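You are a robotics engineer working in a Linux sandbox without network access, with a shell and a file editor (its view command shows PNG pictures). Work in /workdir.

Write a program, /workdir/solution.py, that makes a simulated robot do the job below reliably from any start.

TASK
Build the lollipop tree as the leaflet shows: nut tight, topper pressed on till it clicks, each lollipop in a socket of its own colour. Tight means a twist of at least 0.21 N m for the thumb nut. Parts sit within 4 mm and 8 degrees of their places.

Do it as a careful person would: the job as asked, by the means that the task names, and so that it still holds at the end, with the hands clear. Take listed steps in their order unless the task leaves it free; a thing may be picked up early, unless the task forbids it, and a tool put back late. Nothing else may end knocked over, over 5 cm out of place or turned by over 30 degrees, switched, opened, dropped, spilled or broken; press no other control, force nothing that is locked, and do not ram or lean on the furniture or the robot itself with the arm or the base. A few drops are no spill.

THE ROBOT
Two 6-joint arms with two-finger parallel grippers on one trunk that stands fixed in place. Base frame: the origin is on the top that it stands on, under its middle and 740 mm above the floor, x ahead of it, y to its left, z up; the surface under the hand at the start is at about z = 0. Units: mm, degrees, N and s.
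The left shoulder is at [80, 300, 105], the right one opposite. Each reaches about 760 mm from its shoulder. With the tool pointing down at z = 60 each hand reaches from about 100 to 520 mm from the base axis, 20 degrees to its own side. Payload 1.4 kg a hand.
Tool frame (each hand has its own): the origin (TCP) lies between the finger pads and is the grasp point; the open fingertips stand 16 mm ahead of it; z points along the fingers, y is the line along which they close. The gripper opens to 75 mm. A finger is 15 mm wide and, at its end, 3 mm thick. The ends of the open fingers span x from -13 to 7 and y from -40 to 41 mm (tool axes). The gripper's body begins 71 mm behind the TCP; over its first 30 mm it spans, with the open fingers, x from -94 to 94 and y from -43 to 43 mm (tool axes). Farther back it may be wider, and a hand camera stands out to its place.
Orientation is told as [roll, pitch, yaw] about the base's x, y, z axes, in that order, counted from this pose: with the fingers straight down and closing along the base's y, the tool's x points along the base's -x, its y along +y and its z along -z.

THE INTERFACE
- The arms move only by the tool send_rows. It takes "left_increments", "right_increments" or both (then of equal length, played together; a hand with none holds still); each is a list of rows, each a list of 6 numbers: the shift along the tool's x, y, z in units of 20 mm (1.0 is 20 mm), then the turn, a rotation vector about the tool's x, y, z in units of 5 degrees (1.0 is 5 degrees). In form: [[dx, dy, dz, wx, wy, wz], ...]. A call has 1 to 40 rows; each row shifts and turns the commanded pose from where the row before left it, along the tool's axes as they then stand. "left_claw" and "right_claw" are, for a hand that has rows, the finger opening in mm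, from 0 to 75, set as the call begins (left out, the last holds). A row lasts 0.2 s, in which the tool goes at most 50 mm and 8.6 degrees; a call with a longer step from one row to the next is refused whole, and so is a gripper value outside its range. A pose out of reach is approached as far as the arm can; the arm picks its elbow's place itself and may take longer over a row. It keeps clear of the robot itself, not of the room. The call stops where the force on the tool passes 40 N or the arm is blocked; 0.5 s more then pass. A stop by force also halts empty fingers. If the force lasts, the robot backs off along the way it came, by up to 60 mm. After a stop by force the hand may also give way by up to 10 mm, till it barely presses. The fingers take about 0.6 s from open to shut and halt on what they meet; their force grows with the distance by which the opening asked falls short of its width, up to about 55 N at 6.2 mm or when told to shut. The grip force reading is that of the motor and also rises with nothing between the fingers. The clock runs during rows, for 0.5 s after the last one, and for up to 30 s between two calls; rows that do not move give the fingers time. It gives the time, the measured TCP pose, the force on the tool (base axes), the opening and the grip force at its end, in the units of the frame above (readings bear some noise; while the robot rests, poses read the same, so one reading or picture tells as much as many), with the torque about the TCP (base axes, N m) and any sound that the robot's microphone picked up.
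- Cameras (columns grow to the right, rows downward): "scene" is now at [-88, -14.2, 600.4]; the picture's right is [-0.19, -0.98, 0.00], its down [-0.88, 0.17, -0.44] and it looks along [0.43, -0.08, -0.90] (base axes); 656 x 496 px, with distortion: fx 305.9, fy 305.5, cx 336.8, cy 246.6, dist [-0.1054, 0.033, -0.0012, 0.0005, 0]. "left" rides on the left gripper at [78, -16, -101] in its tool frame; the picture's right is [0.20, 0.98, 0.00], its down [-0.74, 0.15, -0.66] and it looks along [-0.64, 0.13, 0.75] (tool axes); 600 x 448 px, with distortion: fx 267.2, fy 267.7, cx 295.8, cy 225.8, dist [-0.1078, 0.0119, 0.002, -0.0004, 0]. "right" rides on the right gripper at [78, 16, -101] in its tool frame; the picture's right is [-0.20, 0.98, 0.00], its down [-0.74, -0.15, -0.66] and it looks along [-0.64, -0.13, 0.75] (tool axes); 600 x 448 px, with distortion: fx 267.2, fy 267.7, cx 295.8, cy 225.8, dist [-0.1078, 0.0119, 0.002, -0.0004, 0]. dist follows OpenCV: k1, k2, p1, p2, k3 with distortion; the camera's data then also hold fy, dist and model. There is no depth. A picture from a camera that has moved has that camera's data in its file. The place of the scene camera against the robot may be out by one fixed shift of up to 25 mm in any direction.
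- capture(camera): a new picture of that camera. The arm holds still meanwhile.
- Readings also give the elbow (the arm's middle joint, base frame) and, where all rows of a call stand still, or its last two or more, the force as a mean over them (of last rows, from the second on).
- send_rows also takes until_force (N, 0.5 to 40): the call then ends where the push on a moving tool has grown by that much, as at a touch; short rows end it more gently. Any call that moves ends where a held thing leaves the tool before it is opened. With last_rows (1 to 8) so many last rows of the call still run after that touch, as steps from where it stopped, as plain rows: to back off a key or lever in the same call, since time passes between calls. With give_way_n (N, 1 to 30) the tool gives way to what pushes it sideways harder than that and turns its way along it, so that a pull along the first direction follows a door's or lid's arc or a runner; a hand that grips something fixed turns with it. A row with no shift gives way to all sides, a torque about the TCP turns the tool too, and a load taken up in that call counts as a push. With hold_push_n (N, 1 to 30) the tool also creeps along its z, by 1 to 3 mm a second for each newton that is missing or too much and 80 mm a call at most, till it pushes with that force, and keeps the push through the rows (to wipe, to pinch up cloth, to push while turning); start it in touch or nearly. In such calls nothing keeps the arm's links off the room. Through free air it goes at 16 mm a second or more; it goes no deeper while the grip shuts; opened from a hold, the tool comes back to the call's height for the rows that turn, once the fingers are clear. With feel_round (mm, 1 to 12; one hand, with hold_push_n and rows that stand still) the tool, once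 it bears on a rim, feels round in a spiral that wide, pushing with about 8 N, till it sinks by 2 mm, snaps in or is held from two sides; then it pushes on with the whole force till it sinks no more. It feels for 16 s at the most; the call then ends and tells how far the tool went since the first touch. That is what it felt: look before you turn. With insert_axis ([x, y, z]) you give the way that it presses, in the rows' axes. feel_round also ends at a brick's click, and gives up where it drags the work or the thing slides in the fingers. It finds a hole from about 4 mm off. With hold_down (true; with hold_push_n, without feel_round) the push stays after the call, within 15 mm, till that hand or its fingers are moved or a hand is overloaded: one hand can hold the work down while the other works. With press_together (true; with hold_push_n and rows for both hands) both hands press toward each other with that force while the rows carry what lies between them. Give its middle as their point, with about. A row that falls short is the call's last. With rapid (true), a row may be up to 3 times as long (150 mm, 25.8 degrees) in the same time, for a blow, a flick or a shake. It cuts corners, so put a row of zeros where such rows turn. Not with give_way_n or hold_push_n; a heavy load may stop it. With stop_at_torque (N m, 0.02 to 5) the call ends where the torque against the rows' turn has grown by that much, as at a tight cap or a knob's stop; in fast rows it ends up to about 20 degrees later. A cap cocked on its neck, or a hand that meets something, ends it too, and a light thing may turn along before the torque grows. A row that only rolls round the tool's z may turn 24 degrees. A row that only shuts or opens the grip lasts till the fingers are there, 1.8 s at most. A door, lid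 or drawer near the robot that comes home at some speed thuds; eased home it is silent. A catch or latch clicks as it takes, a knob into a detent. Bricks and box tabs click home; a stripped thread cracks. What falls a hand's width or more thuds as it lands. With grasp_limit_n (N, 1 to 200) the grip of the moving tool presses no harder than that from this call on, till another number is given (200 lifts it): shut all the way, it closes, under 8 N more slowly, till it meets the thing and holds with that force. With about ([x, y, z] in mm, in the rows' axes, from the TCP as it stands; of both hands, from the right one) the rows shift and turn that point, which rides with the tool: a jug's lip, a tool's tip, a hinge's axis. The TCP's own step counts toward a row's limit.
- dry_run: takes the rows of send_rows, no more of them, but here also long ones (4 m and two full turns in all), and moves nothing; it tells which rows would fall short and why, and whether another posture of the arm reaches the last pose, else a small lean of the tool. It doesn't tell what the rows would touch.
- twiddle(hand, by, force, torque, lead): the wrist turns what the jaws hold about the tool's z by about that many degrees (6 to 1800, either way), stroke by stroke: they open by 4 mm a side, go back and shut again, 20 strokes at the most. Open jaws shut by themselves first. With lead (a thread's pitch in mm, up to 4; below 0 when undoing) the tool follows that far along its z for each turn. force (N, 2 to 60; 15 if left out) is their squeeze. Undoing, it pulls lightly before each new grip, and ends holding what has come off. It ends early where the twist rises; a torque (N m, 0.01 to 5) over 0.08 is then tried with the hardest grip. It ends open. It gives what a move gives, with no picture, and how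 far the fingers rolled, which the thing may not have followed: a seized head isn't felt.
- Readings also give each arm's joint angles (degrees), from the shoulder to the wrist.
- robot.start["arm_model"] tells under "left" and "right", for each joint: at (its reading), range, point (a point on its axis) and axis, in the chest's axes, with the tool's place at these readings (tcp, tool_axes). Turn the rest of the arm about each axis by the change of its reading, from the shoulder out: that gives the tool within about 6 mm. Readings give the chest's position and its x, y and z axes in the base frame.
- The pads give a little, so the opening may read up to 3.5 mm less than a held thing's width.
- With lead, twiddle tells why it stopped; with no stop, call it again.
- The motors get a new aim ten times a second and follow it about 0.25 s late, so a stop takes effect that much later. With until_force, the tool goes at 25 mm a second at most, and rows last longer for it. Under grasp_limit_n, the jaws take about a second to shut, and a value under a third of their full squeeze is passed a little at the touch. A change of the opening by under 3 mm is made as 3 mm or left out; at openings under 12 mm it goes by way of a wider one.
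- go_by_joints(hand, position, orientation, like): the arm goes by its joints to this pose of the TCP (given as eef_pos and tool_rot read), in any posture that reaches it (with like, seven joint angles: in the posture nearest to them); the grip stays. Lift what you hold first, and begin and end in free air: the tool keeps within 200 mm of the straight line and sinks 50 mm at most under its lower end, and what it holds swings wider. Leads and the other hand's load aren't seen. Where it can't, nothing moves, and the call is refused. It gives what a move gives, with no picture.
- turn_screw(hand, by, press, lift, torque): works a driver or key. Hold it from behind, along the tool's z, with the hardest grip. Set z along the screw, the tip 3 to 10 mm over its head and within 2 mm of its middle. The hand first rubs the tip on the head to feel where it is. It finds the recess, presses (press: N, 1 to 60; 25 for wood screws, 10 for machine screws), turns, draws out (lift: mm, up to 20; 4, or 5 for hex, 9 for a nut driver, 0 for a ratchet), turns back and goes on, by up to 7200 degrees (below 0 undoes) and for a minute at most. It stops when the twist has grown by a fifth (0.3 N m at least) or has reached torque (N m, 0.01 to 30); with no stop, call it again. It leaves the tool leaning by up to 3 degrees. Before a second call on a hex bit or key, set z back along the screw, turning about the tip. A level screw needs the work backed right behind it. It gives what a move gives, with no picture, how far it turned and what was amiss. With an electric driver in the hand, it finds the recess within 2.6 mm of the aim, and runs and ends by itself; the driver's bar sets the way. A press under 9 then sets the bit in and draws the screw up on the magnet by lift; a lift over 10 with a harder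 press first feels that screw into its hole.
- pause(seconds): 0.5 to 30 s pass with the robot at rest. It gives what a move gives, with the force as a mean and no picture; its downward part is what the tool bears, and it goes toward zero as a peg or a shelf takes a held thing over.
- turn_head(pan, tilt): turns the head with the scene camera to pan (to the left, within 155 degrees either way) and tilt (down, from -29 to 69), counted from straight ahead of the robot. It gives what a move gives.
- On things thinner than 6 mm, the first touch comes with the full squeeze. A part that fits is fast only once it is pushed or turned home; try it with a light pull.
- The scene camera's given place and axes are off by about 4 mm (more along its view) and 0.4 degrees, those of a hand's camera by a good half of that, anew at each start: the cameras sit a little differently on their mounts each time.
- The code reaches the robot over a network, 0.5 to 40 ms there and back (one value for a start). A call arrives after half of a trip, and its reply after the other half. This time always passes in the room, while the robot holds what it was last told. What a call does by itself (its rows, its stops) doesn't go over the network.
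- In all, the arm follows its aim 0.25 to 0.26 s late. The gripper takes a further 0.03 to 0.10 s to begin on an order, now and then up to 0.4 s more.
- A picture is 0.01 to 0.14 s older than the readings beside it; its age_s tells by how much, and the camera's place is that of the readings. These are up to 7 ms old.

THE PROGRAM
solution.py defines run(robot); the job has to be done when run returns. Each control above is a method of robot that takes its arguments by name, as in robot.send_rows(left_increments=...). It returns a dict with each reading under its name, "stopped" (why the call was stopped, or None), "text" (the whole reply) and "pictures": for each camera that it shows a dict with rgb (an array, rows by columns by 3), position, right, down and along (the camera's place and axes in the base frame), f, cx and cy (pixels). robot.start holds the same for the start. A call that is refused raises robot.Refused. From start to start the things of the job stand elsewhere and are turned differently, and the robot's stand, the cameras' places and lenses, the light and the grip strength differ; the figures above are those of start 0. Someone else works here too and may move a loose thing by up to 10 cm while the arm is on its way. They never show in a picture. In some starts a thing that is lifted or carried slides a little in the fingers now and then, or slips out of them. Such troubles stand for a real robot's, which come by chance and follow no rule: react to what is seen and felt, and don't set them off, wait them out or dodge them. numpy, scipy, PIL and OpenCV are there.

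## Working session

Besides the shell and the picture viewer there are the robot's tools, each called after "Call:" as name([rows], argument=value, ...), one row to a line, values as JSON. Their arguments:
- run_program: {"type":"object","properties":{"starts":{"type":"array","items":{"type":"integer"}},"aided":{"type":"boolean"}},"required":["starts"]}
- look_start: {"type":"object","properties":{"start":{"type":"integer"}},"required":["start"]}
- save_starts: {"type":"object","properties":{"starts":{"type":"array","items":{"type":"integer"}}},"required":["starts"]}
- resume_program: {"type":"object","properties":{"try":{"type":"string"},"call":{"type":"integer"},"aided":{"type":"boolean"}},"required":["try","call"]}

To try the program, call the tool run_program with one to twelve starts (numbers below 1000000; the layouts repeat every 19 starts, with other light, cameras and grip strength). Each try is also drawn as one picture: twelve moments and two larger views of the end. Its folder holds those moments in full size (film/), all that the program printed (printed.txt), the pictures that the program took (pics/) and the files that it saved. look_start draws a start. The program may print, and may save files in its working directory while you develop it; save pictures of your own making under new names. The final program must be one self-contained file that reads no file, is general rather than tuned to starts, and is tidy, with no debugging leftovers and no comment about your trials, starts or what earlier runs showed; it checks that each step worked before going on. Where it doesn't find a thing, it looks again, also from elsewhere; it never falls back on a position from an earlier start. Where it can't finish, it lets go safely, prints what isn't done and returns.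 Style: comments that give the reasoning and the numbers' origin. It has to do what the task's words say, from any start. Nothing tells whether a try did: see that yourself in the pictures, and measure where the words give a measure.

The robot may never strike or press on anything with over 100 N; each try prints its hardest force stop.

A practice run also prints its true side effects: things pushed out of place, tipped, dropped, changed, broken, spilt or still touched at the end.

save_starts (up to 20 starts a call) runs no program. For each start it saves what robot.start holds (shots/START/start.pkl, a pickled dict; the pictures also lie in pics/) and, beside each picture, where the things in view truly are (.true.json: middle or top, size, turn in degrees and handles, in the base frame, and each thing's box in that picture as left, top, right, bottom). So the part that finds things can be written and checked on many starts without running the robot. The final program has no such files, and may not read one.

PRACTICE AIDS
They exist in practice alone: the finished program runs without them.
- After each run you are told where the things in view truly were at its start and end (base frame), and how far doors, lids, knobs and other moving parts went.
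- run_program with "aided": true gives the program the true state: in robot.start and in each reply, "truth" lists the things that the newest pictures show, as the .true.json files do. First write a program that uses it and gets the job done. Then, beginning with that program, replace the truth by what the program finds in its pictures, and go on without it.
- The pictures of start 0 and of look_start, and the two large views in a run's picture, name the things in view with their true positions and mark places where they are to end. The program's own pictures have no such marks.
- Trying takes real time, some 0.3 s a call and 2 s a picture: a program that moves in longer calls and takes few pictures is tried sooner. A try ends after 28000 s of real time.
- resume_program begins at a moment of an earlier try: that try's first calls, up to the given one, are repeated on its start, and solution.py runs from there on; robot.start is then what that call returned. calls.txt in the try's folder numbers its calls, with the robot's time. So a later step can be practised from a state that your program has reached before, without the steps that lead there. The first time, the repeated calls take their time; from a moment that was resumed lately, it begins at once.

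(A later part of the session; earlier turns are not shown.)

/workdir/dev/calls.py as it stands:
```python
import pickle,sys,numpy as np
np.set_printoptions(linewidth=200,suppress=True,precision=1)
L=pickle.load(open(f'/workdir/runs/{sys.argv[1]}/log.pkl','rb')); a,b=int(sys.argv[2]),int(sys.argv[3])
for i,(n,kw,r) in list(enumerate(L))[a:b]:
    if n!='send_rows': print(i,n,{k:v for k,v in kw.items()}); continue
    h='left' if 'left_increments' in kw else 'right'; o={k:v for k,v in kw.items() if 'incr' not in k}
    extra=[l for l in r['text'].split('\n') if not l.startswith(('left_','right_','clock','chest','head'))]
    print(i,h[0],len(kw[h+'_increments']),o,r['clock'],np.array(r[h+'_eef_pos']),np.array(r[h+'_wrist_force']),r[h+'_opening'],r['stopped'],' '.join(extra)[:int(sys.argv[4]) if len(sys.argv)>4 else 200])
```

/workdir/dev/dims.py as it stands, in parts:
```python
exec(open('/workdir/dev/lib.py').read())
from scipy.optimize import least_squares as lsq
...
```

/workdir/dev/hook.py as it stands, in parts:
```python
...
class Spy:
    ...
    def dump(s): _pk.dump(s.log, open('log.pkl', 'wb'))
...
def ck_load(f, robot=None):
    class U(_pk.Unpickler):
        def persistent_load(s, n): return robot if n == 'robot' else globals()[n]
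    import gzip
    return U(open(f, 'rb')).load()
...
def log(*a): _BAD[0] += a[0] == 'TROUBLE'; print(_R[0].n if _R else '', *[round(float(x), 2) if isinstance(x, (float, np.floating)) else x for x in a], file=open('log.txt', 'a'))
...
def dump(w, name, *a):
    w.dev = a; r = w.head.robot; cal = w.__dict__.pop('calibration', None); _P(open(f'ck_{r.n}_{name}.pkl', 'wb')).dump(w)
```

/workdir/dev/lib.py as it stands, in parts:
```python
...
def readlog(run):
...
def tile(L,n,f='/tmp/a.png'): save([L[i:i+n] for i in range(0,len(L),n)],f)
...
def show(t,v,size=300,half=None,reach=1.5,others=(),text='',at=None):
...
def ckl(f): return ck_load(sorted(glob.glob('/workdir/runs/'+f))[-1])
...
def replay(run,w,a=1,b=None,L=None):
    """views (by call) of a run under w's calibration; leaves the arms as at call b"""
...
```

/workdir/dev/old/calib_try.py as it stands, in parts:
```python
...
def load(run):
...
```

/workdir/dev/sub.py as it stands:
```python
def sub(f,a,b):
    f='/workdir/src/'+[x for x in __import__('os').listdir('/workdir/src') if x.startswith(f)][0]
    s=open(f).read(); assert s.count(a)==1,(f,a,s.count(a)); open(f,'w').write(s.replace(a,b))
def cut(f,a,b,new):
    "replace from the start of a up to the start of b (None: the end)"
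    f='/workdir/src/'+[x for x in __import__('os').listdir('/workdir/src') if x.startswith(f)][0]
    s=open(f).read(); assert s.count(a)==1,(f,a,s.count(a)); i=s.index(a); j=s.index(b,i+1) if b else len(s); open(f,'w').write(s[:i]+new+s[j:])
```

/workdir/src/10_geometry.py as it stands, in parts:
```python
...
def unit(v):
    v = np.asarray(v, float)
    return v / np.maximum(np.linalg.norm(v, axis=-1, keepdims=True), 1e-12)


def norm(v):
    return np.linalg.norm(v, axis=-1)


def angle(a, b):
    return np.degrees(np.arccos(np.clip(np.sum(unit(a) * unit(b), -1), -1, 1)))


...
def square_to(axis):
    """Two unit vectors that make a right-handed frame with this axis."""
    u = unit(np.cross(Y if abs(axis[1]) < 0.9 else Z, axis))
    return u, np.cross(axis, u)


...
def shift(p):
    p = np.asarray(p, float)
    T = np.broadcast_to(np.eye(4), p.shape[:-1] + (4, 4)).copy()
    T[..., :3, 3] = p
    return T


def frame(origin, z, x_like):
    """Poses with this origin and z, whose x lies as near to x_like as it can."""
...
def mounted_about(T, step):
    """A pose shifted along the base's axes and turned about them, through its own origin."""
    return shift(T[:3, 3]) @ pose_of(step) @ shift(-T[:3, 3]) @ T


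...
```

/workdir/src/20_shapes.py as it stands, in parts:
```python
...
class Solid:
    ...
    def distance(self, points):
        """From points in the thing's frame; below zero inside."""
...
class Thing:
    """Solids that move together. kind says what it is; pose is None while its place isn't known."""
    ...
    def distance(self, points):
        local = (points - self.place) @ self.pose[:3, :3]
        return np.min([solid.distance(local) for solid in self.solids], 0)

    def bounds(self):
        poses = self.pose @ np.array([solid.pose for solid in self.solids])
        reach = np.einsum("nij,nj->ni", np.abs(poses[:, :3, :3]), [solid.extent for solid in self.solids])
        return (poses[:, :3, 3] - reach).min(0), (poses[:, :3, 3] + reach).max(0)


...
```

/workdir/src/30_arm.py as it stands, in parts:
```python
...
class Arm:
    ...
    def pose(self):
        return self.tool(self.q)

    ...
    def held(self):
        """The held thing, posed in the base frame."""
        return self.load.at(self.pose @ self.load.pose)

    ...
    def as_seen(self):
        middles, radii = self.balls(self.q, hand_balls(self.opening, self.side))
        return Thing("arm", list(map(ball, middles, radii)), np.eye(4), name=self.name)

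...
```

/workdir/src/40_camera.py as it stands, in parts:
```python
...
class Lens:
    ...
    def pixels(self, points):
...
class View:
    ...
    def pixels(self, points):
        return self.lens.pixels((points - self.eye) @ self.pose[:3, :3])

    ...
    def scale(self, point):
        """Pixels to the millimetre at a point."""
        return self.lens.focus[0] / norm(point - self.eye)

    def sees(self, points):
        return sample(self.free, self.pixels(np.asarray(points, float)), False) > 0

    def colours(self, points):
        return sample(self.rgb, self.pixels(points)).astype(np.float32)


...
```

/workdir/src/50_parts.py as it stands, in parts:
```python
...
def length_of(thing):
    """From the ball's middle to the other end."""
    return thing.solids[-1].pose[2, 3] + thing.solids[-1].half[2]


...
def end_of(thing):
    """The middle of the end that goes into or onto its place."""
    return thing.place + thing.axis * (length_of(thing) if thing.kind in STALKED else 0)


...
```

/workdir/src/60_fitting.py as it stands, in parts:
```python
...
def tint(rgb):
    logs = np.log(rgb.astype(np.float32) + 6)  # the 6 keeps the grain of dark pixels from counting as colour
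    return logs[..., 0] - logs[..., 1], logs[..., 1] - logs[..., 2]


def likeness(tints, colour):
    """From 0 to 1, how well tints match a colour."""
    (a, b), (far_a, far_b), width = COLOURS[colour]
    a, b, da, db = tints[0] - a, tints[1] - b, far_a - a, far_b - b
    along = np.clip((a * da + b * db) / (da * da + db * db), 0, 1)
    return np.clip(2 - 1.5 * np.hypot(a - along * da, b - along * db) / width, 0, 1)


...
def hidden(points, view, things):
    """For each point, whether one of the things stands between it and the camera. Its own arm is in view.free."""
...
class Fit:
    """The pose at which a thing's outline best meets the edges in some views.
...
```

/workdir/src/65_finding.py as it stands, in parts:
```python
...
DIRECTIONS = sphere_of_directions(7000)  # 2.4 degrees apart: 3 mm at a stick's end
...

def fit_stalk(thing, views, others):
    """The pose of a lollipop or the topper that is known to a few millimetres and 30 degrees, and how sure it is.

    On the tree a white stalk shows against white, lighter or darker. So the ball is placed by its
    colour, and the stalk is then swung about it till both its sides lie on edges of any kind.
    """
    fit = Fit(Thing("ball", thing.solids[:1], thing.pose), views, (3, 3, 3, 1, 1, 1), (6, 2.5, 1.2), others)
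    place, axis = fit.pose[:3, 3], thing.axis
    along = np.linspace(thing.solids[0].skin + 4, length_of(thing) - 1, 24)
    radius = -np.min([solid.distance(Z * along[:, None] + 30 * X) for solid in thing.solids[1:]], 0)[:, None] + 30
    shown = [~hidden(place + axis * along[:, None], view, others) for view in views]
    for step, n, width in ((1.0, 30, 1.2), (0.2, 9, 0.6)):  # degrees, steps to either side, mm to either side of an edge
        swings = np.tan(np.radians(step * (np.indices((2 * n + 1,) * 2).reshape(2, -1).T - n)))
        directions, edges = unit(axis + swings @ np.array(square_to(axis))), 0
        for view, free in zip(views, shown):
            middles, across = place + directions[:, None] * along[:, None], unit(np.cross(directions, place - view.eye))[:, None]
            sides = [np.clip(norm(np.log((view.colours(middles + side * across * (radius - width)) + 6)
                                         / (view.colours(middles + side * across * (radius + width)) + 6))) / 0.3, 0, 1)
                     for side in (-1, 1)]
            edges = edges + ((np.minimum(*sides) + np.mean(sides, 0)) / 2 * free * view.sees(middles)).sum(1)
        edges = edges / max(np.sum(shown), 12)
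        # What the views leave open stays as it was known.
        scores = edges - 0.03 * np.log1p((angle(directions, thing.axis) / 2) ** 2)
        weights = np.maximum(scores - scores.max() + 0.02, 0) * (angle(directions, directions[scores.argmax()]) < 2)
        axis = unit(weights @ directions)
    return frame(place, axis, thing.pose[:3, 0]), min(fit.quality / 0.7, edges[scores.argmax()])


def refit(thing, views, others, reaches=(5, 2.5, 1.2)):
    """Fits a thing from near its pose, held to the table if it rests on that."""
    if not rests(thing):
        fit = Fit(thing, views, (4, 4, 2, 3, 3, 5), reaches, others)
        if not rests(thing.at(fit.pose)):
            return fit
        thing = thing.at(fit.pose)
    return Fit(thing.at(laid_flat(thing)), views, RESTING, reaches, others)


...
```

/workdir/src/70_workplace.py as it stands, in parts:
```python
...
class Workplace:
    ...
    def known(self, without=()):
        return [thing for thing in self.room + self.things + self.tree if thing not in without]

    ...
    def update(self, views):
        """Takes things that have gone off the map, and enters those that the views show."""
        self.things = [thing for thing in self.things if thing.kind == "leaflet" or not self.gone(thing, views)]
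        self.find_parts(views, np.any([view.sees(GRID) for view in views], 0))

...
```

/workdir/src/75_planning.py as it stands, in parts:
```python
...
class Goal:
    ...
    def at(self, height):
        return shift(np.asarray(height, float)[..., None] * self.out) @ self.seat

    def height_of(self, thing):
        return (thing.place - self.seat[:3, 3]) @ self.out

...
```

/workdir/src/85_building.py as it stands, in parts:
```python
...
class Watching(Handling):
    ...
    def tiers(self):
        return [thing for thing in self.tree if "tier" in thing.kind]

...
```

View /tmp/a.png

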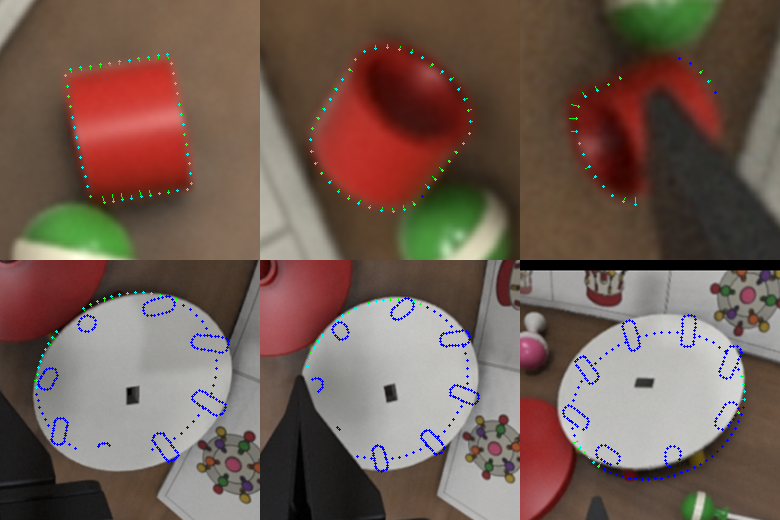

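```bash
cd /workdir; python dev/calls.py 030_start5 290 312 160; grep -B12 -A3 -m1 "slipped\|30[0-9] " runs/030_start5/log.txt | cut -c1-150; sed -n 88,98p runs/030_start5/log.txt | cut -c1-170
```

```text
290 turn_head {'pan': -29.58221986376199, 'tilt': 55}
291 capture {'camera': 'scene'}
292 r 4 {} 612.6 [ 312.  -173.3  184.4] [-0.2 -0.1 -0.7] 26.8 None right joints allow a turn about the tool's z of: [240.0, 0.0]
293 r 2 {} 613.6 [ 311.9 -172.8  184. ] [ 0.6  0.6 -1.2] 26.8 None right joints allow a turn about the tool's z of: [240.0, 0.0]
294 r 2 {} 614.5 [ 311.9 -173.3  183. ] [ 0.4  1.5 -0.8] 26.8 None right joints allow a turn about the tool's z of: [240.0, 0.0]
295 r 2 {} 615.5 [ 311.2 -173.2  184.2] [0.1 0.6 0.2] 26.8 None right joints allow a turn about the tool's z of: [240.0, 0.0]
296 r 4 {} 616.8 [ 311.8 -174.   172.5] [ 0.3 -0.2 -0.8] 26.8 None right joints allow a turn about the tool's z of: [240.0, 0.0]
297 r 9 {} 619.2 [ 312.7 -174.8  147.5] [-2.   1.   7.3] 26.8 None right joints allow a turn about the tool's z of: [240.0, 0.0]
298 r 18 {} 623.3 [ 315.1 -174.3  147.6] [-3.7  1.   6.5] 26.8 None right joints allow a turn about the tool's z of: [240.0, 0.0]
299 r 18 {} 627.5 [ 315.1 -174.2  147.6] [-2.9  1.3  5.3] 26.8 None right joints allow a turn about the tool's z of: [240.0, 0.0]
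300 r 9 {} 629.8 [ 311.9 -174.5  191.8] [ 0.4 -0.3 -1.4] 26.8 None right joints allow a turn about the tool's z of: [240.0, 0.0]
301 r 35 {} 631.9 [ 307.6 -214.1  262.5] [ 0.3 -1.2 -1.2] 0.0 stopped in row 7 (right hand): the held thing left the tool; the commanded pose is now the measured one right joints allow a turn about the tool's z of: [240.0, -10.0] stopped in row 7 (right hand): the held thing left the tool; the commanded pose is now the measu
302 r 25 {} 637.6 [ 317.2 -300.   405.6] [ 0.3  1.6 -5. ] 0.0 None right joints allow a turn about the tool's z of: [120.0, -120.0]
303 l 17 {} 641.6 [ 349.4 -103.   171.2] [-2.5  3.5 -1.8] 75.0 None left joints allow a turn about the tool's z of: [150.0, -90.0]
304 capture {'camera': 'left'}
305 l 22 {} 646.6 [ 306.9 -194.6  127.9] [-0.2  1.8  0.1] 75.0 None left joints allow a turn about the tool's z of: [90.0, -10.0]
306 capture {'camera': 'left'}
307 l 26 {} 652.5 [319.4 298.5 406.1] [0.6 0.5 0.6] 75.0 None left joints allow a turn about the tool's z of: [120.0, -120.0]
308 r 21 {} 657.4 [ 391.7 -162.9  136.3] [-0.1 -0.8  0.8] 0.0 None right joints allow a turn about the tool's z of: [240.0, 0.0]
309 capture {'camera': 'right'}
310 r 10 {} 660.0 [351.3 -65.6 154.7] [-0.6 -1.5 -0.8] 0.0 None right joints allow a turn about the tool's z of: [240.0, 0.0]
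311 capture {'camera': 'right'}
278 guide 92 0.45 [ 0.4 -1.  -0. ]
283 lower 99.51 0 [-0.8 -0.   0.1  0.2  0.   0.5] [ 0.8 -0.2 -1.4]
284 lower 61.01 0 [ 0.5  2.  13.6  1.8  0.5  0.5] [-4.4  0.6  5.8]
285 lower 61.01 1.5 [ 1.5  4.8 13.9  2.5 -0.1 -0.2] [-3.   1.9  5.4]
286 lower 61.01 4 [ 0.5  4.4 13.7  2.1 -0.1  0.5] [-2.4  0.8  6.3]
287 bring large tier right 17.02 0.0 157.06
291 held 0.73 [-0.  -0.2 -0.2] [ 0.  -0.1  0. ] 26.8
291 guide 96 0.44 [ 0.5 -1.  -0. ]
296 lower 99.51 0 [ 0.1 -0.2  0.3  0.2 -0.1 -0.1] [ 0.3 -0.2 -0.8]
297 lower 61.01 0 [ 0.6  1.7 13.8  2.   0.8 -0. ] [-2.   1.   7.3]
298 lower 61.01 1.5 [ 1.3  4.9 13.9  2.9  0.1 -0.3] [-3.7  1.   6.5]
299 lower 61.01 4 [ 1.3  4.9 13.9  2.8 -0.1 -0.2] [-2.9  1.3  5.3]
300 TROUBLE the large tier doesn't go onto the post ['fit', 'slip_on']
301 TROUBLE the large tier slipped out of the fingers ['recover', 'free_hands', 'lay_down', 'reach', 'travel', 'go', 'sweep', 'play']
311 tree 0.7 [-0.2  0.2 -0.8  0.2  0.   0.4]
321 post [ 308.3 -174.7   -0. ] 92.38 [-6.9 -0.  -1.2  1. ]
287 bring large tier right 17.02 0.0 157.06
291 held 0.73 [-0.  -0.2 -0.2] [ 0.  -0.1  0. ] 26.8
291 guide 96 0.44 [ 0.5 -1.  -0. ]
296 lower 99.51 0 [ 0.1 -0.2  0.3  0.2 -0.1 -0.1] [ 0.3 -0.2 -0.8]
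297 lower 61.01 0 [ 0.6  1.7 13.8  2.   0.8 -0. ] [-2.   1.   7.3]
298 lower 61.01 1.5 [ 1.3  4.9 13.9  2.9  0.1 -0.3] [-3.7  1.   6.5]
299 lower 61.01 4 [ 1.3  4.9 13.9  2.8 -0.1 -0.2] [-2.9  1.3  5.3]
300 TROUBLE the large tier doesn't go onto the post ['fit', 'slip_on']
301 TROUBLE the large tier slipped out of the fingers ['recover', 'free_hands', 'lay_down', 'reach', 'travel', 'go', 'sweep', 'play']
311 tree 0.7 [-0.2  0.2 -0.8  0.2  0.   0.4]
321 post [ 308.3 -174.7   -0. ] 92.38 [-6.9 -0.  -1.2  1. ]
```

```bash
cd /workdir; cat > /tmp/t4.py <<'E'
exec(open('/workdir/dev/lib.py').read())
run='030_start9'; w=ckl(f'{run}/ck_601_topper.pkl'); L=readlog(run); V=list(replay(run,w,590,645,L).values())
T=[t for n_,kw,r in L[590:645] for t in r.get('truth') or [] if t['name']=='topper']; print(T[-1]); print(w.tree[0].place)
c=np.array(T[-1]['centre'])
tile([show(w.tiers[1],v,260,half=90,reach=0,at=c) for v in V],5)
E
python /tmp/t4.py
```

```text
Traceback (most recent call last):
  File "/tmp/t4.py", line 3, in <module>
    T=[t for n_,kw,r in L[590:645] for t in r.get('truth') or [] if t['name']=='topper']; print(T[-1]); print(w.tree[0].place)
                                                                                                ~^^^^
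IndexError: list index out of range
```

View /tmp/a.png

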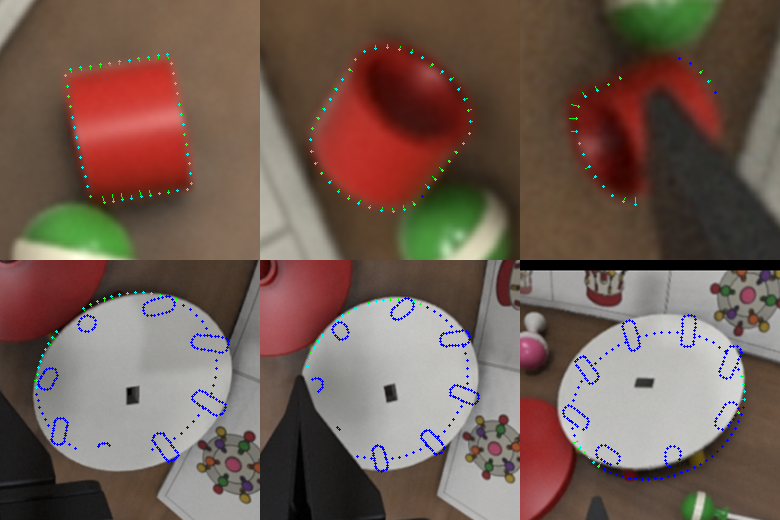

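```bash
cd /workdir; sed -i "s/t\['name'\]=='topper'/'topper' in t['name']/" /tmp/t4.py; python /tmp/t4.py
```

```text
Traceback (most recent call last):
  File "/tmp/t4.py", line 3, in <module>
    T=[t for n_,kw,r in L[590:645] for t in r.get('truth') or [] if 'topper' in t['name']]; print(T[-1]); print(w.tree[0].place)
                                                                                                  ~^^^^
IndexError: list index out of range
```

View /tmp/a.png

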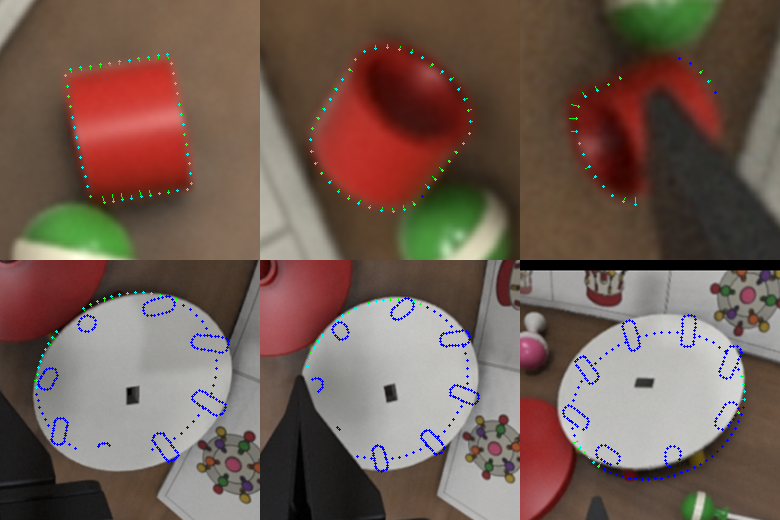

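```bash
cd /workdir; cat > /tmp/t4.py <<'E'
exec(open('/workdir/dev/lib.py').read())
run='030_start9'; w=ckl(f'{run}/ck_601_topper.pkl'); L=readlog(run); V=list(replay(run,w,590,645,L).values())
print({t['name']:(t['centre'],t.get('tilt')) for n_,kw,r in L[590:645] for t in r.get('truth') or [] if 'lolli' not in t['name']}); print(w.tree[0].place)
c=w.tiers[1].place+20*Z
tile([show(w.tiers[1],v,260,half=100,reach=0,at=c) for v in V],5,'/tmp/b.png')
E
python /tmp/t4.py
```

```text
{'long sleeve': ([312.0, 124.0, 82.0], 0), 'large tier': ([312.0, 125.0, 59.0], 0), 'small tier': ([312.0, 125.0, 120.0], 0), 'thumb nut': ([312.0, 125.0, 128.0], 0)}
[311.95 129.04   0.  ]
```

View /tmp/b.png

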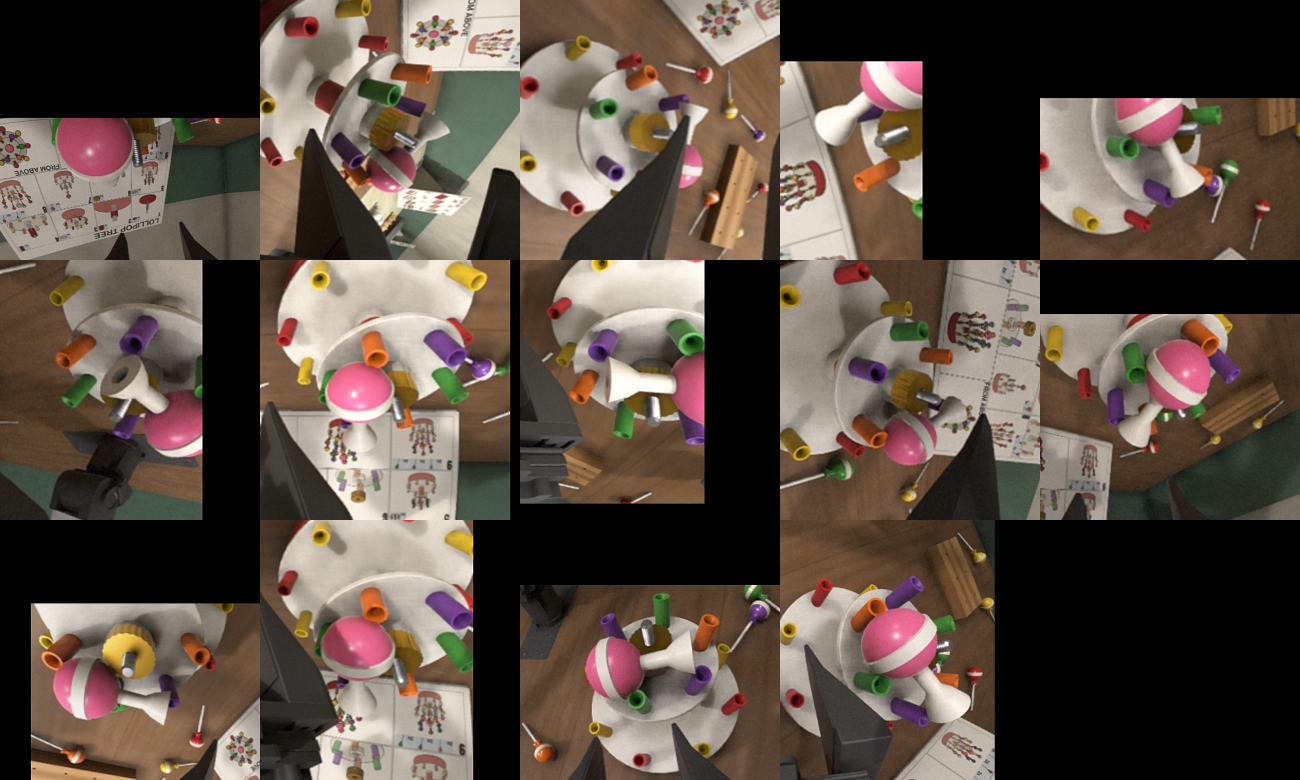

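```bash
cd /workdir; python - <<'E'
exec(open('/workdir/dev/sub.py').read())
cut('65','def fit_stalk(thing, views, others):','def refit(','''def band_scores(thing, views, others, directions):
    """From 0 to 1, how well the white band round the ball lies square to each direction."""
    radius, sums, total = thing.solids[0].skin, 0, 20.0
    for view in views:
        normals = DIRECTIONS[::6][DIRECTIONS[::6] @ unit(view.eye - thing.place) > 0.3]
        points = thing.place + radius * normals
        shown = view.sees(points) & ~hidden(points, view, others)
        pale = 1 - likeness(tint(view.colours(points[shown])), thing.colour)
        band = np.clip((0.21 - np.abs(directions @ normals[shown].T)) / 0.1 + 0.5, 0, 1)  # it is 0.42 radii wide
        sums, total = sums + band @ pale, total + band.sum(1)
    return sums / total


def side_scores(thing, views, others, directions, width):
    """From 0 to 1, how well both sides of the stalk lie on edges of any kind, were it along each direction."""
    along = np.linspace(thing.solids[0].skin + 4, length_of(thing) - 1, 24)
    radius = 30 - np.min([solid.distance(Z * along[:, None] + 30 * X) for solid in thing.solids[1:]], 0)[:, None]
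    middles, sums, total = thing.place + directions[:, None] * along[:, None], 0, 0
    for view in views:
        shown = ~hidden(thing.place + thing.axis * along[:, None], view, others)
        across = unit(np.cross(directions, thing.place - view.eye))[:, None]
        sides = [np.clip(norm(np.log((view.colours(middles + side * across * (radius - width)) + 6)
                                     / (view.colours(middles + side * across * (radius + width)) + 6))) / 0.3, 0, 1)
                 for side in (-1, 1)]
        sums, total = sums + ((np.minimum(*sides) + np.mean(sides, 0)) / 2 * shown * view.sees(middles)).sum(1), total + shown.sum()
    return sums / max(total, 12)


def fit_stalk(thing, views, others, reach=30):
    """The pose of a lollipop or the topper that is known to a few millimetres and so many degrees, and how sure it is.

    On the tree a white stalk shows against white, lighter or darker. So the ball is placed by its
    colour, and the stalk is then swung about it till both its sides lie on edges. The band is too
    coarse to measure by, but keeps it off the edges of things behind.
    """
    loose = 3 if len(views) > 1 else 1.5  # one view tells the ball's distance badly
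    fit = Fit(Thing("ball", thing.solids[:1], thing.pose), views, (loose, loose, loose, 1, 1, 1), (6, 2.5, 1.2), others)
    thing, axis = thing.at(shift(fit.pose[:3, 3] - thing.place) @ thing.pose), thing.axis
    for step, n, width in ((1.0, reach, 1.2), (0.2, 9, 0.6)):  # degrees, steps to either side, mm to either side of an edge
        swings = np.tan(np.radians(step * (np.indices((2 * n + 1,) * 2).reshape(2, -1).T - n)))
        directions = unit(axis + swings @ np.array(square_to(axis)))
        sides, band = side_scores(thing, views, others, directions, width), band_scores(thing, views, others, directions)
        # What the views leave open stays as it was known.
        scores = sides + np.minimum(band, 0.85 * band.max()) - 0.03 * np.log1p((angle(directions, thing.axis) / 2) ** 2)
        weights = np.maximum(scores - scores.max() + 0.02, 0) * (angle(directions, directions[scores.argmax()]) < 2)
        axis = unit(weights @ directions)
    return frame(thing.place, axis, thing.pose[:3, 0]), min(fit.quality / 0.7, sides[scores.argmax()])


''')
E
cat > /tmp/t5.py <<'E'
exec(open('/workdir/dev/lib.py').read())
old={'np':np}; old.update(globals()); exec(open('/workdir/dev/old/src_030/65_finding.py').read(),old)
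rng=np.random.default_rng(0); R=[]
F=sorted(glob.glob('/workdir/runs/030_*/ck_*_over.pkl'),key=lambda f:(f.split('/')[3],int(f.split('ck_')[1].split('_')[0])))
part=int(sys.argv[1])
for f in F[part::2]:
    w=ck_load(f); arm,goal,watchers=w.dev; views=[a.last_view for a in watchers if a]; held=arm.held; others=w.things+w.tree+[arm.as_seen()]
    p0=mounted_about(held.pose,np.r_[rng.normal(size=3)*0.8,arm.pose[:3,1]*rng.normal()*6])
    t0=time.time(); pn,sn=fit_stalk(held.at(p0),views,others); dt=time.time()-t0; po,so=old['fit_stalk'](held.at(p0),views,others)
    t=held.at(pn); b=band_scores(t,views,others,DIRECTIONS); d=DIRECTIONS[b.argmax()]
    per=[float(side_scores(t,[v],others,t.axis[None],0.6)[0]) for v in views]
    R.append((f[14:],held.kind,len(views),norm(end_of(t)-end_of(held)),norm(end_of(held.at(po))-end_of(held)),sn,so,min(per),b.max(),band_scores(t,views,others,t.axis[None])[0],min(angle(d,t.axis),angle(-d,t.axis)),dt))
pickle.dump(R,open(f'/tmp/r5_{part}.pkl','wb'))
E
ls dev/old/src_030 | head -3; time (python /tmp/t5.py 0 & python /tmp/t5.py 1; wait); python - <<'E'
import pickle,numpy as np
R=sorted(pickle.load(open('/tmp/r5_0.pkl','rb'))+pickle.load(open('/tmp/r5_1.pkl','rb')))
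A=np.array([r[3:] for r in R]); np.set_printoptions(precision=2,suppress=True,linewidth=200)
print(len(R),'new old snew sold minper bmax bat bang dt'); print(np.percentile(A,[1,5,50,95,99],axis=0))
for r in R:
    if r[3]>1.5 or r[4]>1.5 or r[10]>10: print(r[:3],np.array(r[3:]))
E
```

```text
00_head.py
10_geometry.py
20_shapes.py
291 new old snew sold minper bmax bat bang dt
[[ 0.02  0.02  0.38  0.38  0.11  0.56  0.4   0.37  0.28]
 [ 0.04  0.04  0.44  0.45  0.3   0.75  0.72  0.72  0.31]
 [ 0.32  0.32  0.66  0.66  0.66  0.86  0.85  3.24  0.4 ]
 [ 9.82  9.85  0.82  0.82  0.83  0.88  0.88 11.69  0.51]
 [37.42 32.43  0.86  0.86  0.87  0.88  0.88 19.41  0.53]]
('030_start2/ck_1036_over.pkl', 'lollipop', 2) [3.61 3.61 0.43 0.43 0.29 0.86 0.86 2.12 0.42]
('030_start2/ck_1150_over.pkl', 'lollipop', 2) [7.1  7.1  0.55 0.55 0.54 0.89 0.88 4.29 0.42]
('030_start2/ck_1171_over.pkl', 'lollipop', 2) [1.75 1.75 0.79 0.79 0.82 0.87 0.86 3.09 0.39]
('030_start2/ck_1177_over.pkl', 'lollipop', 2) [1.69 1.69 0.86 0.86 0.78 0.86 0.86 1.91 0.52]
('030_start2/ck_1181_over.pkl', 'lollipop', 2) [4.84 4.84 0.8  0.8  0.77 0.83 0.81 3.62 0.27]
('030_start2/ck_1266_over.pkl', 'lollipop', 2) [7.9  7.9  0.52 0.52 0.45 0.84 0.81 5.72 0.39]
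('030_start2/ck_568_over.pkl', 'lollipop', 2) [1.58 1.58 0.71 0.71 0.72 0.87 0.85 4.93 0.45]
('030_start2/ck_630_over.pkl', 'lollipop', 2) [6.79 6.79 0.66 0.66 0.55 0.83 0.77 8.35 0.49]
('030_start2/ck_666_over.pkl', 'lollipop', 2) [1.58 1.58 0.81 0.81 0.7  0.87 0.87 1.17 0.39]
('030_start2/ck_687_over.pkl', 'lollipop', 2) [9.61 9.61 0.69 0.69 0.5  0.88 0.85 5.21 0.46]
('030_start2/ck_762_over.pkl', 'lollipop', 2) [ 0.29 14.32  0.77  0.73  0.63  0.75  0.71  4.56  0.38]
('030_start2/ck_766_over.pkl', 'lollipop', 2) [8.53 8.53 0.66 0.66 0.44 0.86 0.79 7.13 0.52]
('030_start2/ck_803_over.pkl', 'lollipop', 2) [4.59 4.59 0.63 0.63 0.58 0.85 0.83 5.9  0.44]
('030_start2/ck_815_over.pkl', 'lollipop', 2) [2.9  2.9  0.58 0.58 0.76 0.86 0.85 3.02 0.45]
('030_start2/ck_878_over.pkl', 'lollipop', 2) [3.72 3.72 0.69 0.69 0.7  0.87 0.85 4.17 0.52]
('030_start2/ck_925_over.pkl', 'lollipop', 2) [11.56 11.56  0.65  0.65  0.61  0.87  0.79  9.37  0.46]
('030_start2/ck_929_over.pkl', 'lollipop', 2) [9.46 9.46 0.65 0.65 0.59 0.87 0.8  8.47 0.47]
('030_start2/ck_986_over.pkl', 'lollipop', 2) [5.05 5.05 0.68 0.68 0.36 0.87 0.87 4.4  0.44]
('030_start3/ck_1005_over.pkl', 'lollipop', 2) [8.42 8.42 0.51 0.51 0.64 0.86 0.83 6.85 0.43]
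('030_start3/ck_1257_over.pkl', 'lollipop', 2) [ 1.84 37.12  0.6   0.75  0.22  0.62  0.57  6.17  0.32]
('030_start3/ck_1296_over.pkl', 'lollipop', 2) [2.69 2.69 0.6  0.6  0.44 0.85 0.85 2.58 0.39]
('030_start3/ck_1317_over.pkl', 'lollipop', 2) [2.02 2.02 0.66 0.66 0.55 0.79 0.78 6.24 0.34]
('030_start3/ck_1337_over.pkl', 'lollipop', 2) [ 5.42 41.98  0.53  0.53  0.54  0.85  0.84  4.29  0.4 ]
('030_start3/ck_1395_over.pkl', 'lollipop', 2) [7.91 7.91 0.45 0.45 0.6  0.85 0.8  7.38 0.53]
('030_start3/ck_725_over.pkl', 'lollipop', 2) [13.05 60.4   0.49  0.68  0.37  0.86  0.78 10.24  0.48]
('030_start3/ck_801_over.pkl', 'lollipop', 2) [5.61 5.61 0.54 0.54 0.57 0.86 0.81 8.01 0.37]
('030_start3/ck_813_over.pkl', 'lollipop', 2) [5.33 5.33 0.59 0.59 0.67 0.87 0.81 7.36 0.36]
('030_start3/ck_821_over.pkl', 'lollipop', 2) [11.62 11.62  0.63  0.63  0.69  0.86  0.76 11.66  0.37]
('030_start3/ck_938_over.pkl', 'lollipop', 2) [ 0.17  0.17  0.43  0.43  0.61  0.84  0.74 11.72  0.39]
('030_start3/ck_952_over.pkl', 'lollipop', 2) [ 0.18  0.18  0.44  0.44  0.63  0.84  0.75 11.74  0.37]
('030_start4/ck_1097_over.pkl', 'lollipop', 2) [3.9  3.9  0.67 0.67 0.57 0.84 0.83 5.81 0.37]
('030_start4/ck_494_over.pkl', 'topper', 2) [10.03 31.31  0.38  0.59  0.3   0.85  0.75  7.44  0.52]
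('030_start4/ck_500_over.pkl', 'topper', 2) [ 1.26 17.67  0.49  0.51  0.41  0.84  0.82  3.64  0.42]
('030_start4/ck_625_over.pkl', 'lollipop', 2) [6.14 6.14 0.66 0.66 0.6  0.86 0.86 2.26 0.48]
('030_start4/ck_637_over.pkl', 'lollipop', 2) [18.79 18.79  0.7   0.7   0.29  0.86  0.73 12.95  0.44]
('030_start4/ck_744_over.pkl', 'lollipop', 2) [ 6.35  6.35  0.48  0.48  0.74  0.88  0.87 10.82  0.4 ]
('030_start4/ck_754_over.pkl', 'lollipop', 2) [10.08 10.08  0.48  0.48  0.63  0.88  0.84 12.22  0.34]
('030_start4/ck_829_over.pkl', 'lollipop', 2) [41.76  2.36  0.47  0.59  0.14  0.53  0.4  11.82  0.28]
('030_start4/ck_835_over.pkl', 'lollipop', 2) [47.36  2.07  0.56  0.59  0.25  0.56  0.4  13.2   0.3 ]
('030_start4/ck_841_over.pkl', 'lollipop', 2) [47.37  3.24  0.53  0.61  0.21  0.53  0.37 14.3   0.35]
('030_start4/ck_849_over.pkl', 'lollipop', 2) [36.93  8.9   0.55  0.55  0.52  0.73  0.6  24.15  0.36]
('030_start4/ck_894_over.pkl', 'lollipop', 2) [5.7  5.7  0.6  0.6  0.57 0.85 0.85 7.2  0.36]
('030_start4/ck_938_over.pkl', 'lollipop', 2) [4.54 4.54 0.54 0.54 0.71 0.87 0.87 4.1  0.33]
('030_start4/ck_949_over.pkl', 'lollipop', 2) [6.41 6.41 0.59 0.59 0.74 0.87 0.85 9.62 0.5 ]
('030_start4/ck_988_over.pkl', 'lollipop', 2) [ 0.08 31.91  0.59  0.67  0.5   0.76  0.76  1.7   0.27]
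('030_start6/ck_557_over.pkl', 'lollipop', 2) [2.5  2.5  0.69 0.69 0.53 0.81 0.79 3.29 0.46]
('030_start6/ck_749_over.pkl', 'lollipop', 2) [1.59 1.59 0.53 0.53 0.46 0.76 0.75 4.95 0.36]
('030_start6/ck_763_over.pkl', 'lollipop', 2) [ 2.68  2.68  0.66  0.66  0.    0.44  0.   82.29  0.36]
('030_start6/ck_769_over.pkl', 'lollipop', 2) [3.52 3.52 0.84 0.84 0.82 0.85 0.85 2.11 0.36]
('030_start6/ck_775_over.pkl', 'lollipop', 2) [1.72 1.72 0.81 0.81 0.62 0.84 0.82 4.76 0.45]
('030_start6/ck_785_over.pkl', 'lollipop', 2) [ 7.7  19.63  0.73  0.81  0.12  0.68  0.56 11.99  0.48]
('030_start6/ck_826_over.pkl', 'lollipop', 2) [3.04 3.04 0.78 0.78 0.78 0.86 0.85 1.9  0.48]
('030_start6/ck_873_over.pkl', 'lollipop', 2) [4.68 4.68 0.67 0.67 0.72 0.86 0.85 6.91 0.44]
('030_start6/ck_883_over.pkl', 'lollipop', 2) [2.96 2.96 0.7  0.7  0.51 0.86 0.86 3.95 0.45]
('030_start7/ck_1010_over.pkl', 'lollipop', 2) [ 0.45  0.45  0.45  0.45  0.59  0.81  0.8  18.89  0.4 ]
('030_start7/ck_1122_over.pkl', 'lollipop', 2) [ 0.28  0.28  0.57  0.57  0.    0.87  0.87 12.27  0.4 ]
('030_start7/ck_1133_over.pkl', 'lollipop', 2) [ 0.78  0.78  0.39  0.39  0.    0.78  0.76 82.56  0.34]
('030_start7/ck_521_over.pkl', 'lollipop', 2) [6.58 6.58 0.77 0.77 0.77 0.88 0.8  9.02 0.43]
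('030_start7/ck_537_over.pkl', 'lollipop', 2) [6.16 6.16 0.63 0.63 0.69 0.87 0.87 0.71 0.45]
('030_start7/ck_582_over.pkl', 'lollipop', 2) [12.69 12.69  0.44  0.44  0.18  0.77  0.69  8.77  0.31]
('030_start7/ck_592_over.pkl', 'lollipop', 2) [11.6  11.6   0.67  0.67  0.43  0.77  0.74  4.98  0.39]
('030_start7/ck_880_over.pkl', 'lollipop', 2) [1.56 1.56 0.58 0.58 0.58 0.87 0.87 1.26 0.43]
('030_start7/ck_926_over.pkl', 'lollipop', 2) [1.7  1.7  0.34 0.34 0.62 0.88 0.86 5.82 0.41]
('030_start7/ck_930_over.pkl', 'lollipop', 2) [4.11 4.11 0.41 0.41 0.59 0.88 0.85 5.42 0.42]
('030_start8/ck_630_over.pkl', 'lollipop', 2) [10.18 10.18  0.68  0.68  0.48  0.85  0.8   5.81  0.37]
('030_start9/ck_566_over.pkl', 'topper', 2) [ 0.25  0.27  0.66  0.66  0.44  0.85  0.63 14.4   0.39]
('030_start9/ck_572_over.pkl', 'topper', 2) [15.79  2.3   0.61  0.52  0.46  0.86  0.85  0.72  0.4 ]
('030_start9/ck_578_over.pkl', 'topper', 2) [15.85  0.36  0.62  0.55  0.47  0.85  0.85  2.42  0.39]
('030_start9/ck_586_over.pkl', 'topper', 2) [ 0.04  0.04  0.6   0.61  0.48  0.85  0.62 15.35  0.29]
real	2m3.192s
user	4m0.903s
sys	0m2.804s
```

```bash
cd /workdir; cat > /tmp/t6.py <<'E'
exec(open('/workdir/dev/lib.py').read())
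R=sorted(pickle.load(open('/tmp/r5_0.pkl','rb'))+pickle.load(open('/tmp/r5_1.pkl','rb')))
out=[]; n=0
for r in R:
    if r[3]>3:
        w=ck_load('/workdir/runs/'+r[0]); arm,goal,watchers=w.dev; h=goal.height_of(arm.held)
        ys=[round(abs(float(unit(a.last_view.eye-end_of(arm.held))@arm.pose[:3,1])),2) for a in watchers if a]
        print(r[0],round(h),round(r[3],1),ys, [round(norm(a.last_view.eye-end_of(arm.held))) for a in watchers if a])
        if h>15: out.append((r,w))
ims=[]
for r,w in out[:18]:
    arm,goal,watchers=w.dev; t=arm.held; v=watchers[1].last_view
    im=show(t,v,300,half=60,reach=0,text=r[0][4:22]+' %.0f'%r[3]); c=sum(t.bounds())/2; u=v.pixels(c); s=150/(60*v.scale(c)*1.1)
    for p in (t.place,end_of(t)): cv2.circle(im,tuple(((v.pixels(p)-u)*s+150).round().astype(int).tolist()),2,(0,255,255),-1)
    ims.append(im)
tile(ims,5)
E
python /tmp/t6.py
```

```text
030_start2/ck_1036_over.pkl 24 3.6 [0.1, 0.95] [149, 228]
030_start2/ck_1150_over.pkl 0 7.1 [0.1, 0.87] [149, 192]
030_start2/ck_1181_over.pkl 2 4.8 [0.11, 0.95] [161, 225]
030_start2/ck_1266_over.pkl 0 7.9 [0.1, 0.76] [138, 202]
030_start2/ck_630_over.pkl 29 6.8 [0.12, 0.76] [152, 173]
030_start2/ck_687_over.pkl 2 9.6 [0.12, 0.51] [143, 280]
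030_start2/ck_766_over.pkl 0 8.5 [0.1, 0.88] [157, 261]
030_start2/ck_803_over.pkl 36 4.6 [0.11, 0.93] [145, 205]
030_start2/ck_878_over.pkl 0 3.7 [0.11, 0.72] [162, 199]
030_start2/ck_925_over.pkl 26 11.6 [0.11, 0.91] [162, 218]
030_start2/ck_929_over.pkl 0 9.5 [0.11, 0.87] [162, 229]
030_start2/ck_986_over.pkl 29 5.1 [0.11, 0.92] [152, 166]
030_start3/ck_1005_over.pkl 2 8.4 [0.11, 0.92] [152, 231]
030_start3/ck_1337_over.pkl -1 5.4 [0.09, 0.78] [155, 197]
030_start3/ck_1395_over.pkl 2 7.9 [0.11, 0.81] [159, 207]
030_start3/ck_725_over.pkl 0 13.0 [0.11, 0.89] [159, 239]
030_start3/ck_801_over.pkl 32 5.6 [0.09, 0.91] [155, 249]
030_start3/ck_813_over.pkl 23 5.3 [0.09, 0.9] [155, 256]
030_start3/ck_821_over.pkl -1 11.6 [0.08, 0.87] [154, 262]
030_start4/ck_1097_over.pkl 29 3.9 [0.11, 0.98] [153, 236]
030_start4/ck_494_over.pkl 19 10.0 [0.12, 0.87] [143, 142]
030_start4/ck_625_over.pkl 31 6.1 [0.11, 0.96] [152, 256]
030_start4/ck_637_over.pkl 26 18.8 [0.11, 0.96] [152, 251]
030_start4/ck_744_over.pkl 23 6.4 [0.09, 0.86] [156, 270]
030_start4/ck_754_over.pkl 1 10.1 [0.09, 0.82] [156, 283]
030_start4/ck_829_over.pkl 35 41.8 [0.11, 0.94] [148, 275]
030_start4/ck_835_over.pkl 24 47.4 [0.09, 0.92] [139, 275]
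030_start4/ck_841_over.pkl 26 47.4 [0.09, 0.91] [128, 278]
030_start4/ck_849_over.pkl 1 36.9 [0.11, 0.88] [99, 286]
030_start4/ck_894_over.pkl 0 5.7 [0.1, 0.88] [155, 254]
030_start4/ck_938_over.pkl 25 4.5 [0.1, 0.85] [141, 252]
030_start4/ck_949_over.pkl 2 6.4 [0.11, 0.81] [139, 267]
030_start6/ck_769_over.pkl 33 3.5 [0.11, 0.59] [162, 257]
030_start6/ck_785_over.pkl 0 7.7 [0.12, 0.57] [162, 277]
030_start6/ck_826_over.pkl 1 3.0 [0.12, 0.87] [135, 242]
030_start6/ck_873_over.pkl 35 4.7 [0.11, 0.92] [160, 248]
030_start7/ck_521_over.pkl 33 6.6 [0.08, 0.76] [149, 256]
030_start7/ck_537_over.pkl 0 6.2 [0.09, 0.76] [151, 261]
030_start7/ck_582_over.pkl 25 12.7 [0.12, 0.82] [133, 232]
030_start7/ck_592_over.pkl 3 11.6 [0.1, 0.77] [134, 240]
030_start7/ck_930_over.pkl 1 4.1 [0.08, 0.72] [153, 218]
030_start8/ck_630_over.pkl 1 10.2 [0.1, 0.78] [157, 194]
030_start9/ck_572_over.pkl 14 15.8 [0.12, 0.98] [129, 188]
030_start9/ck_578_over.pkl 11 15.9 [0.12, 0.97] [129, 192]
```

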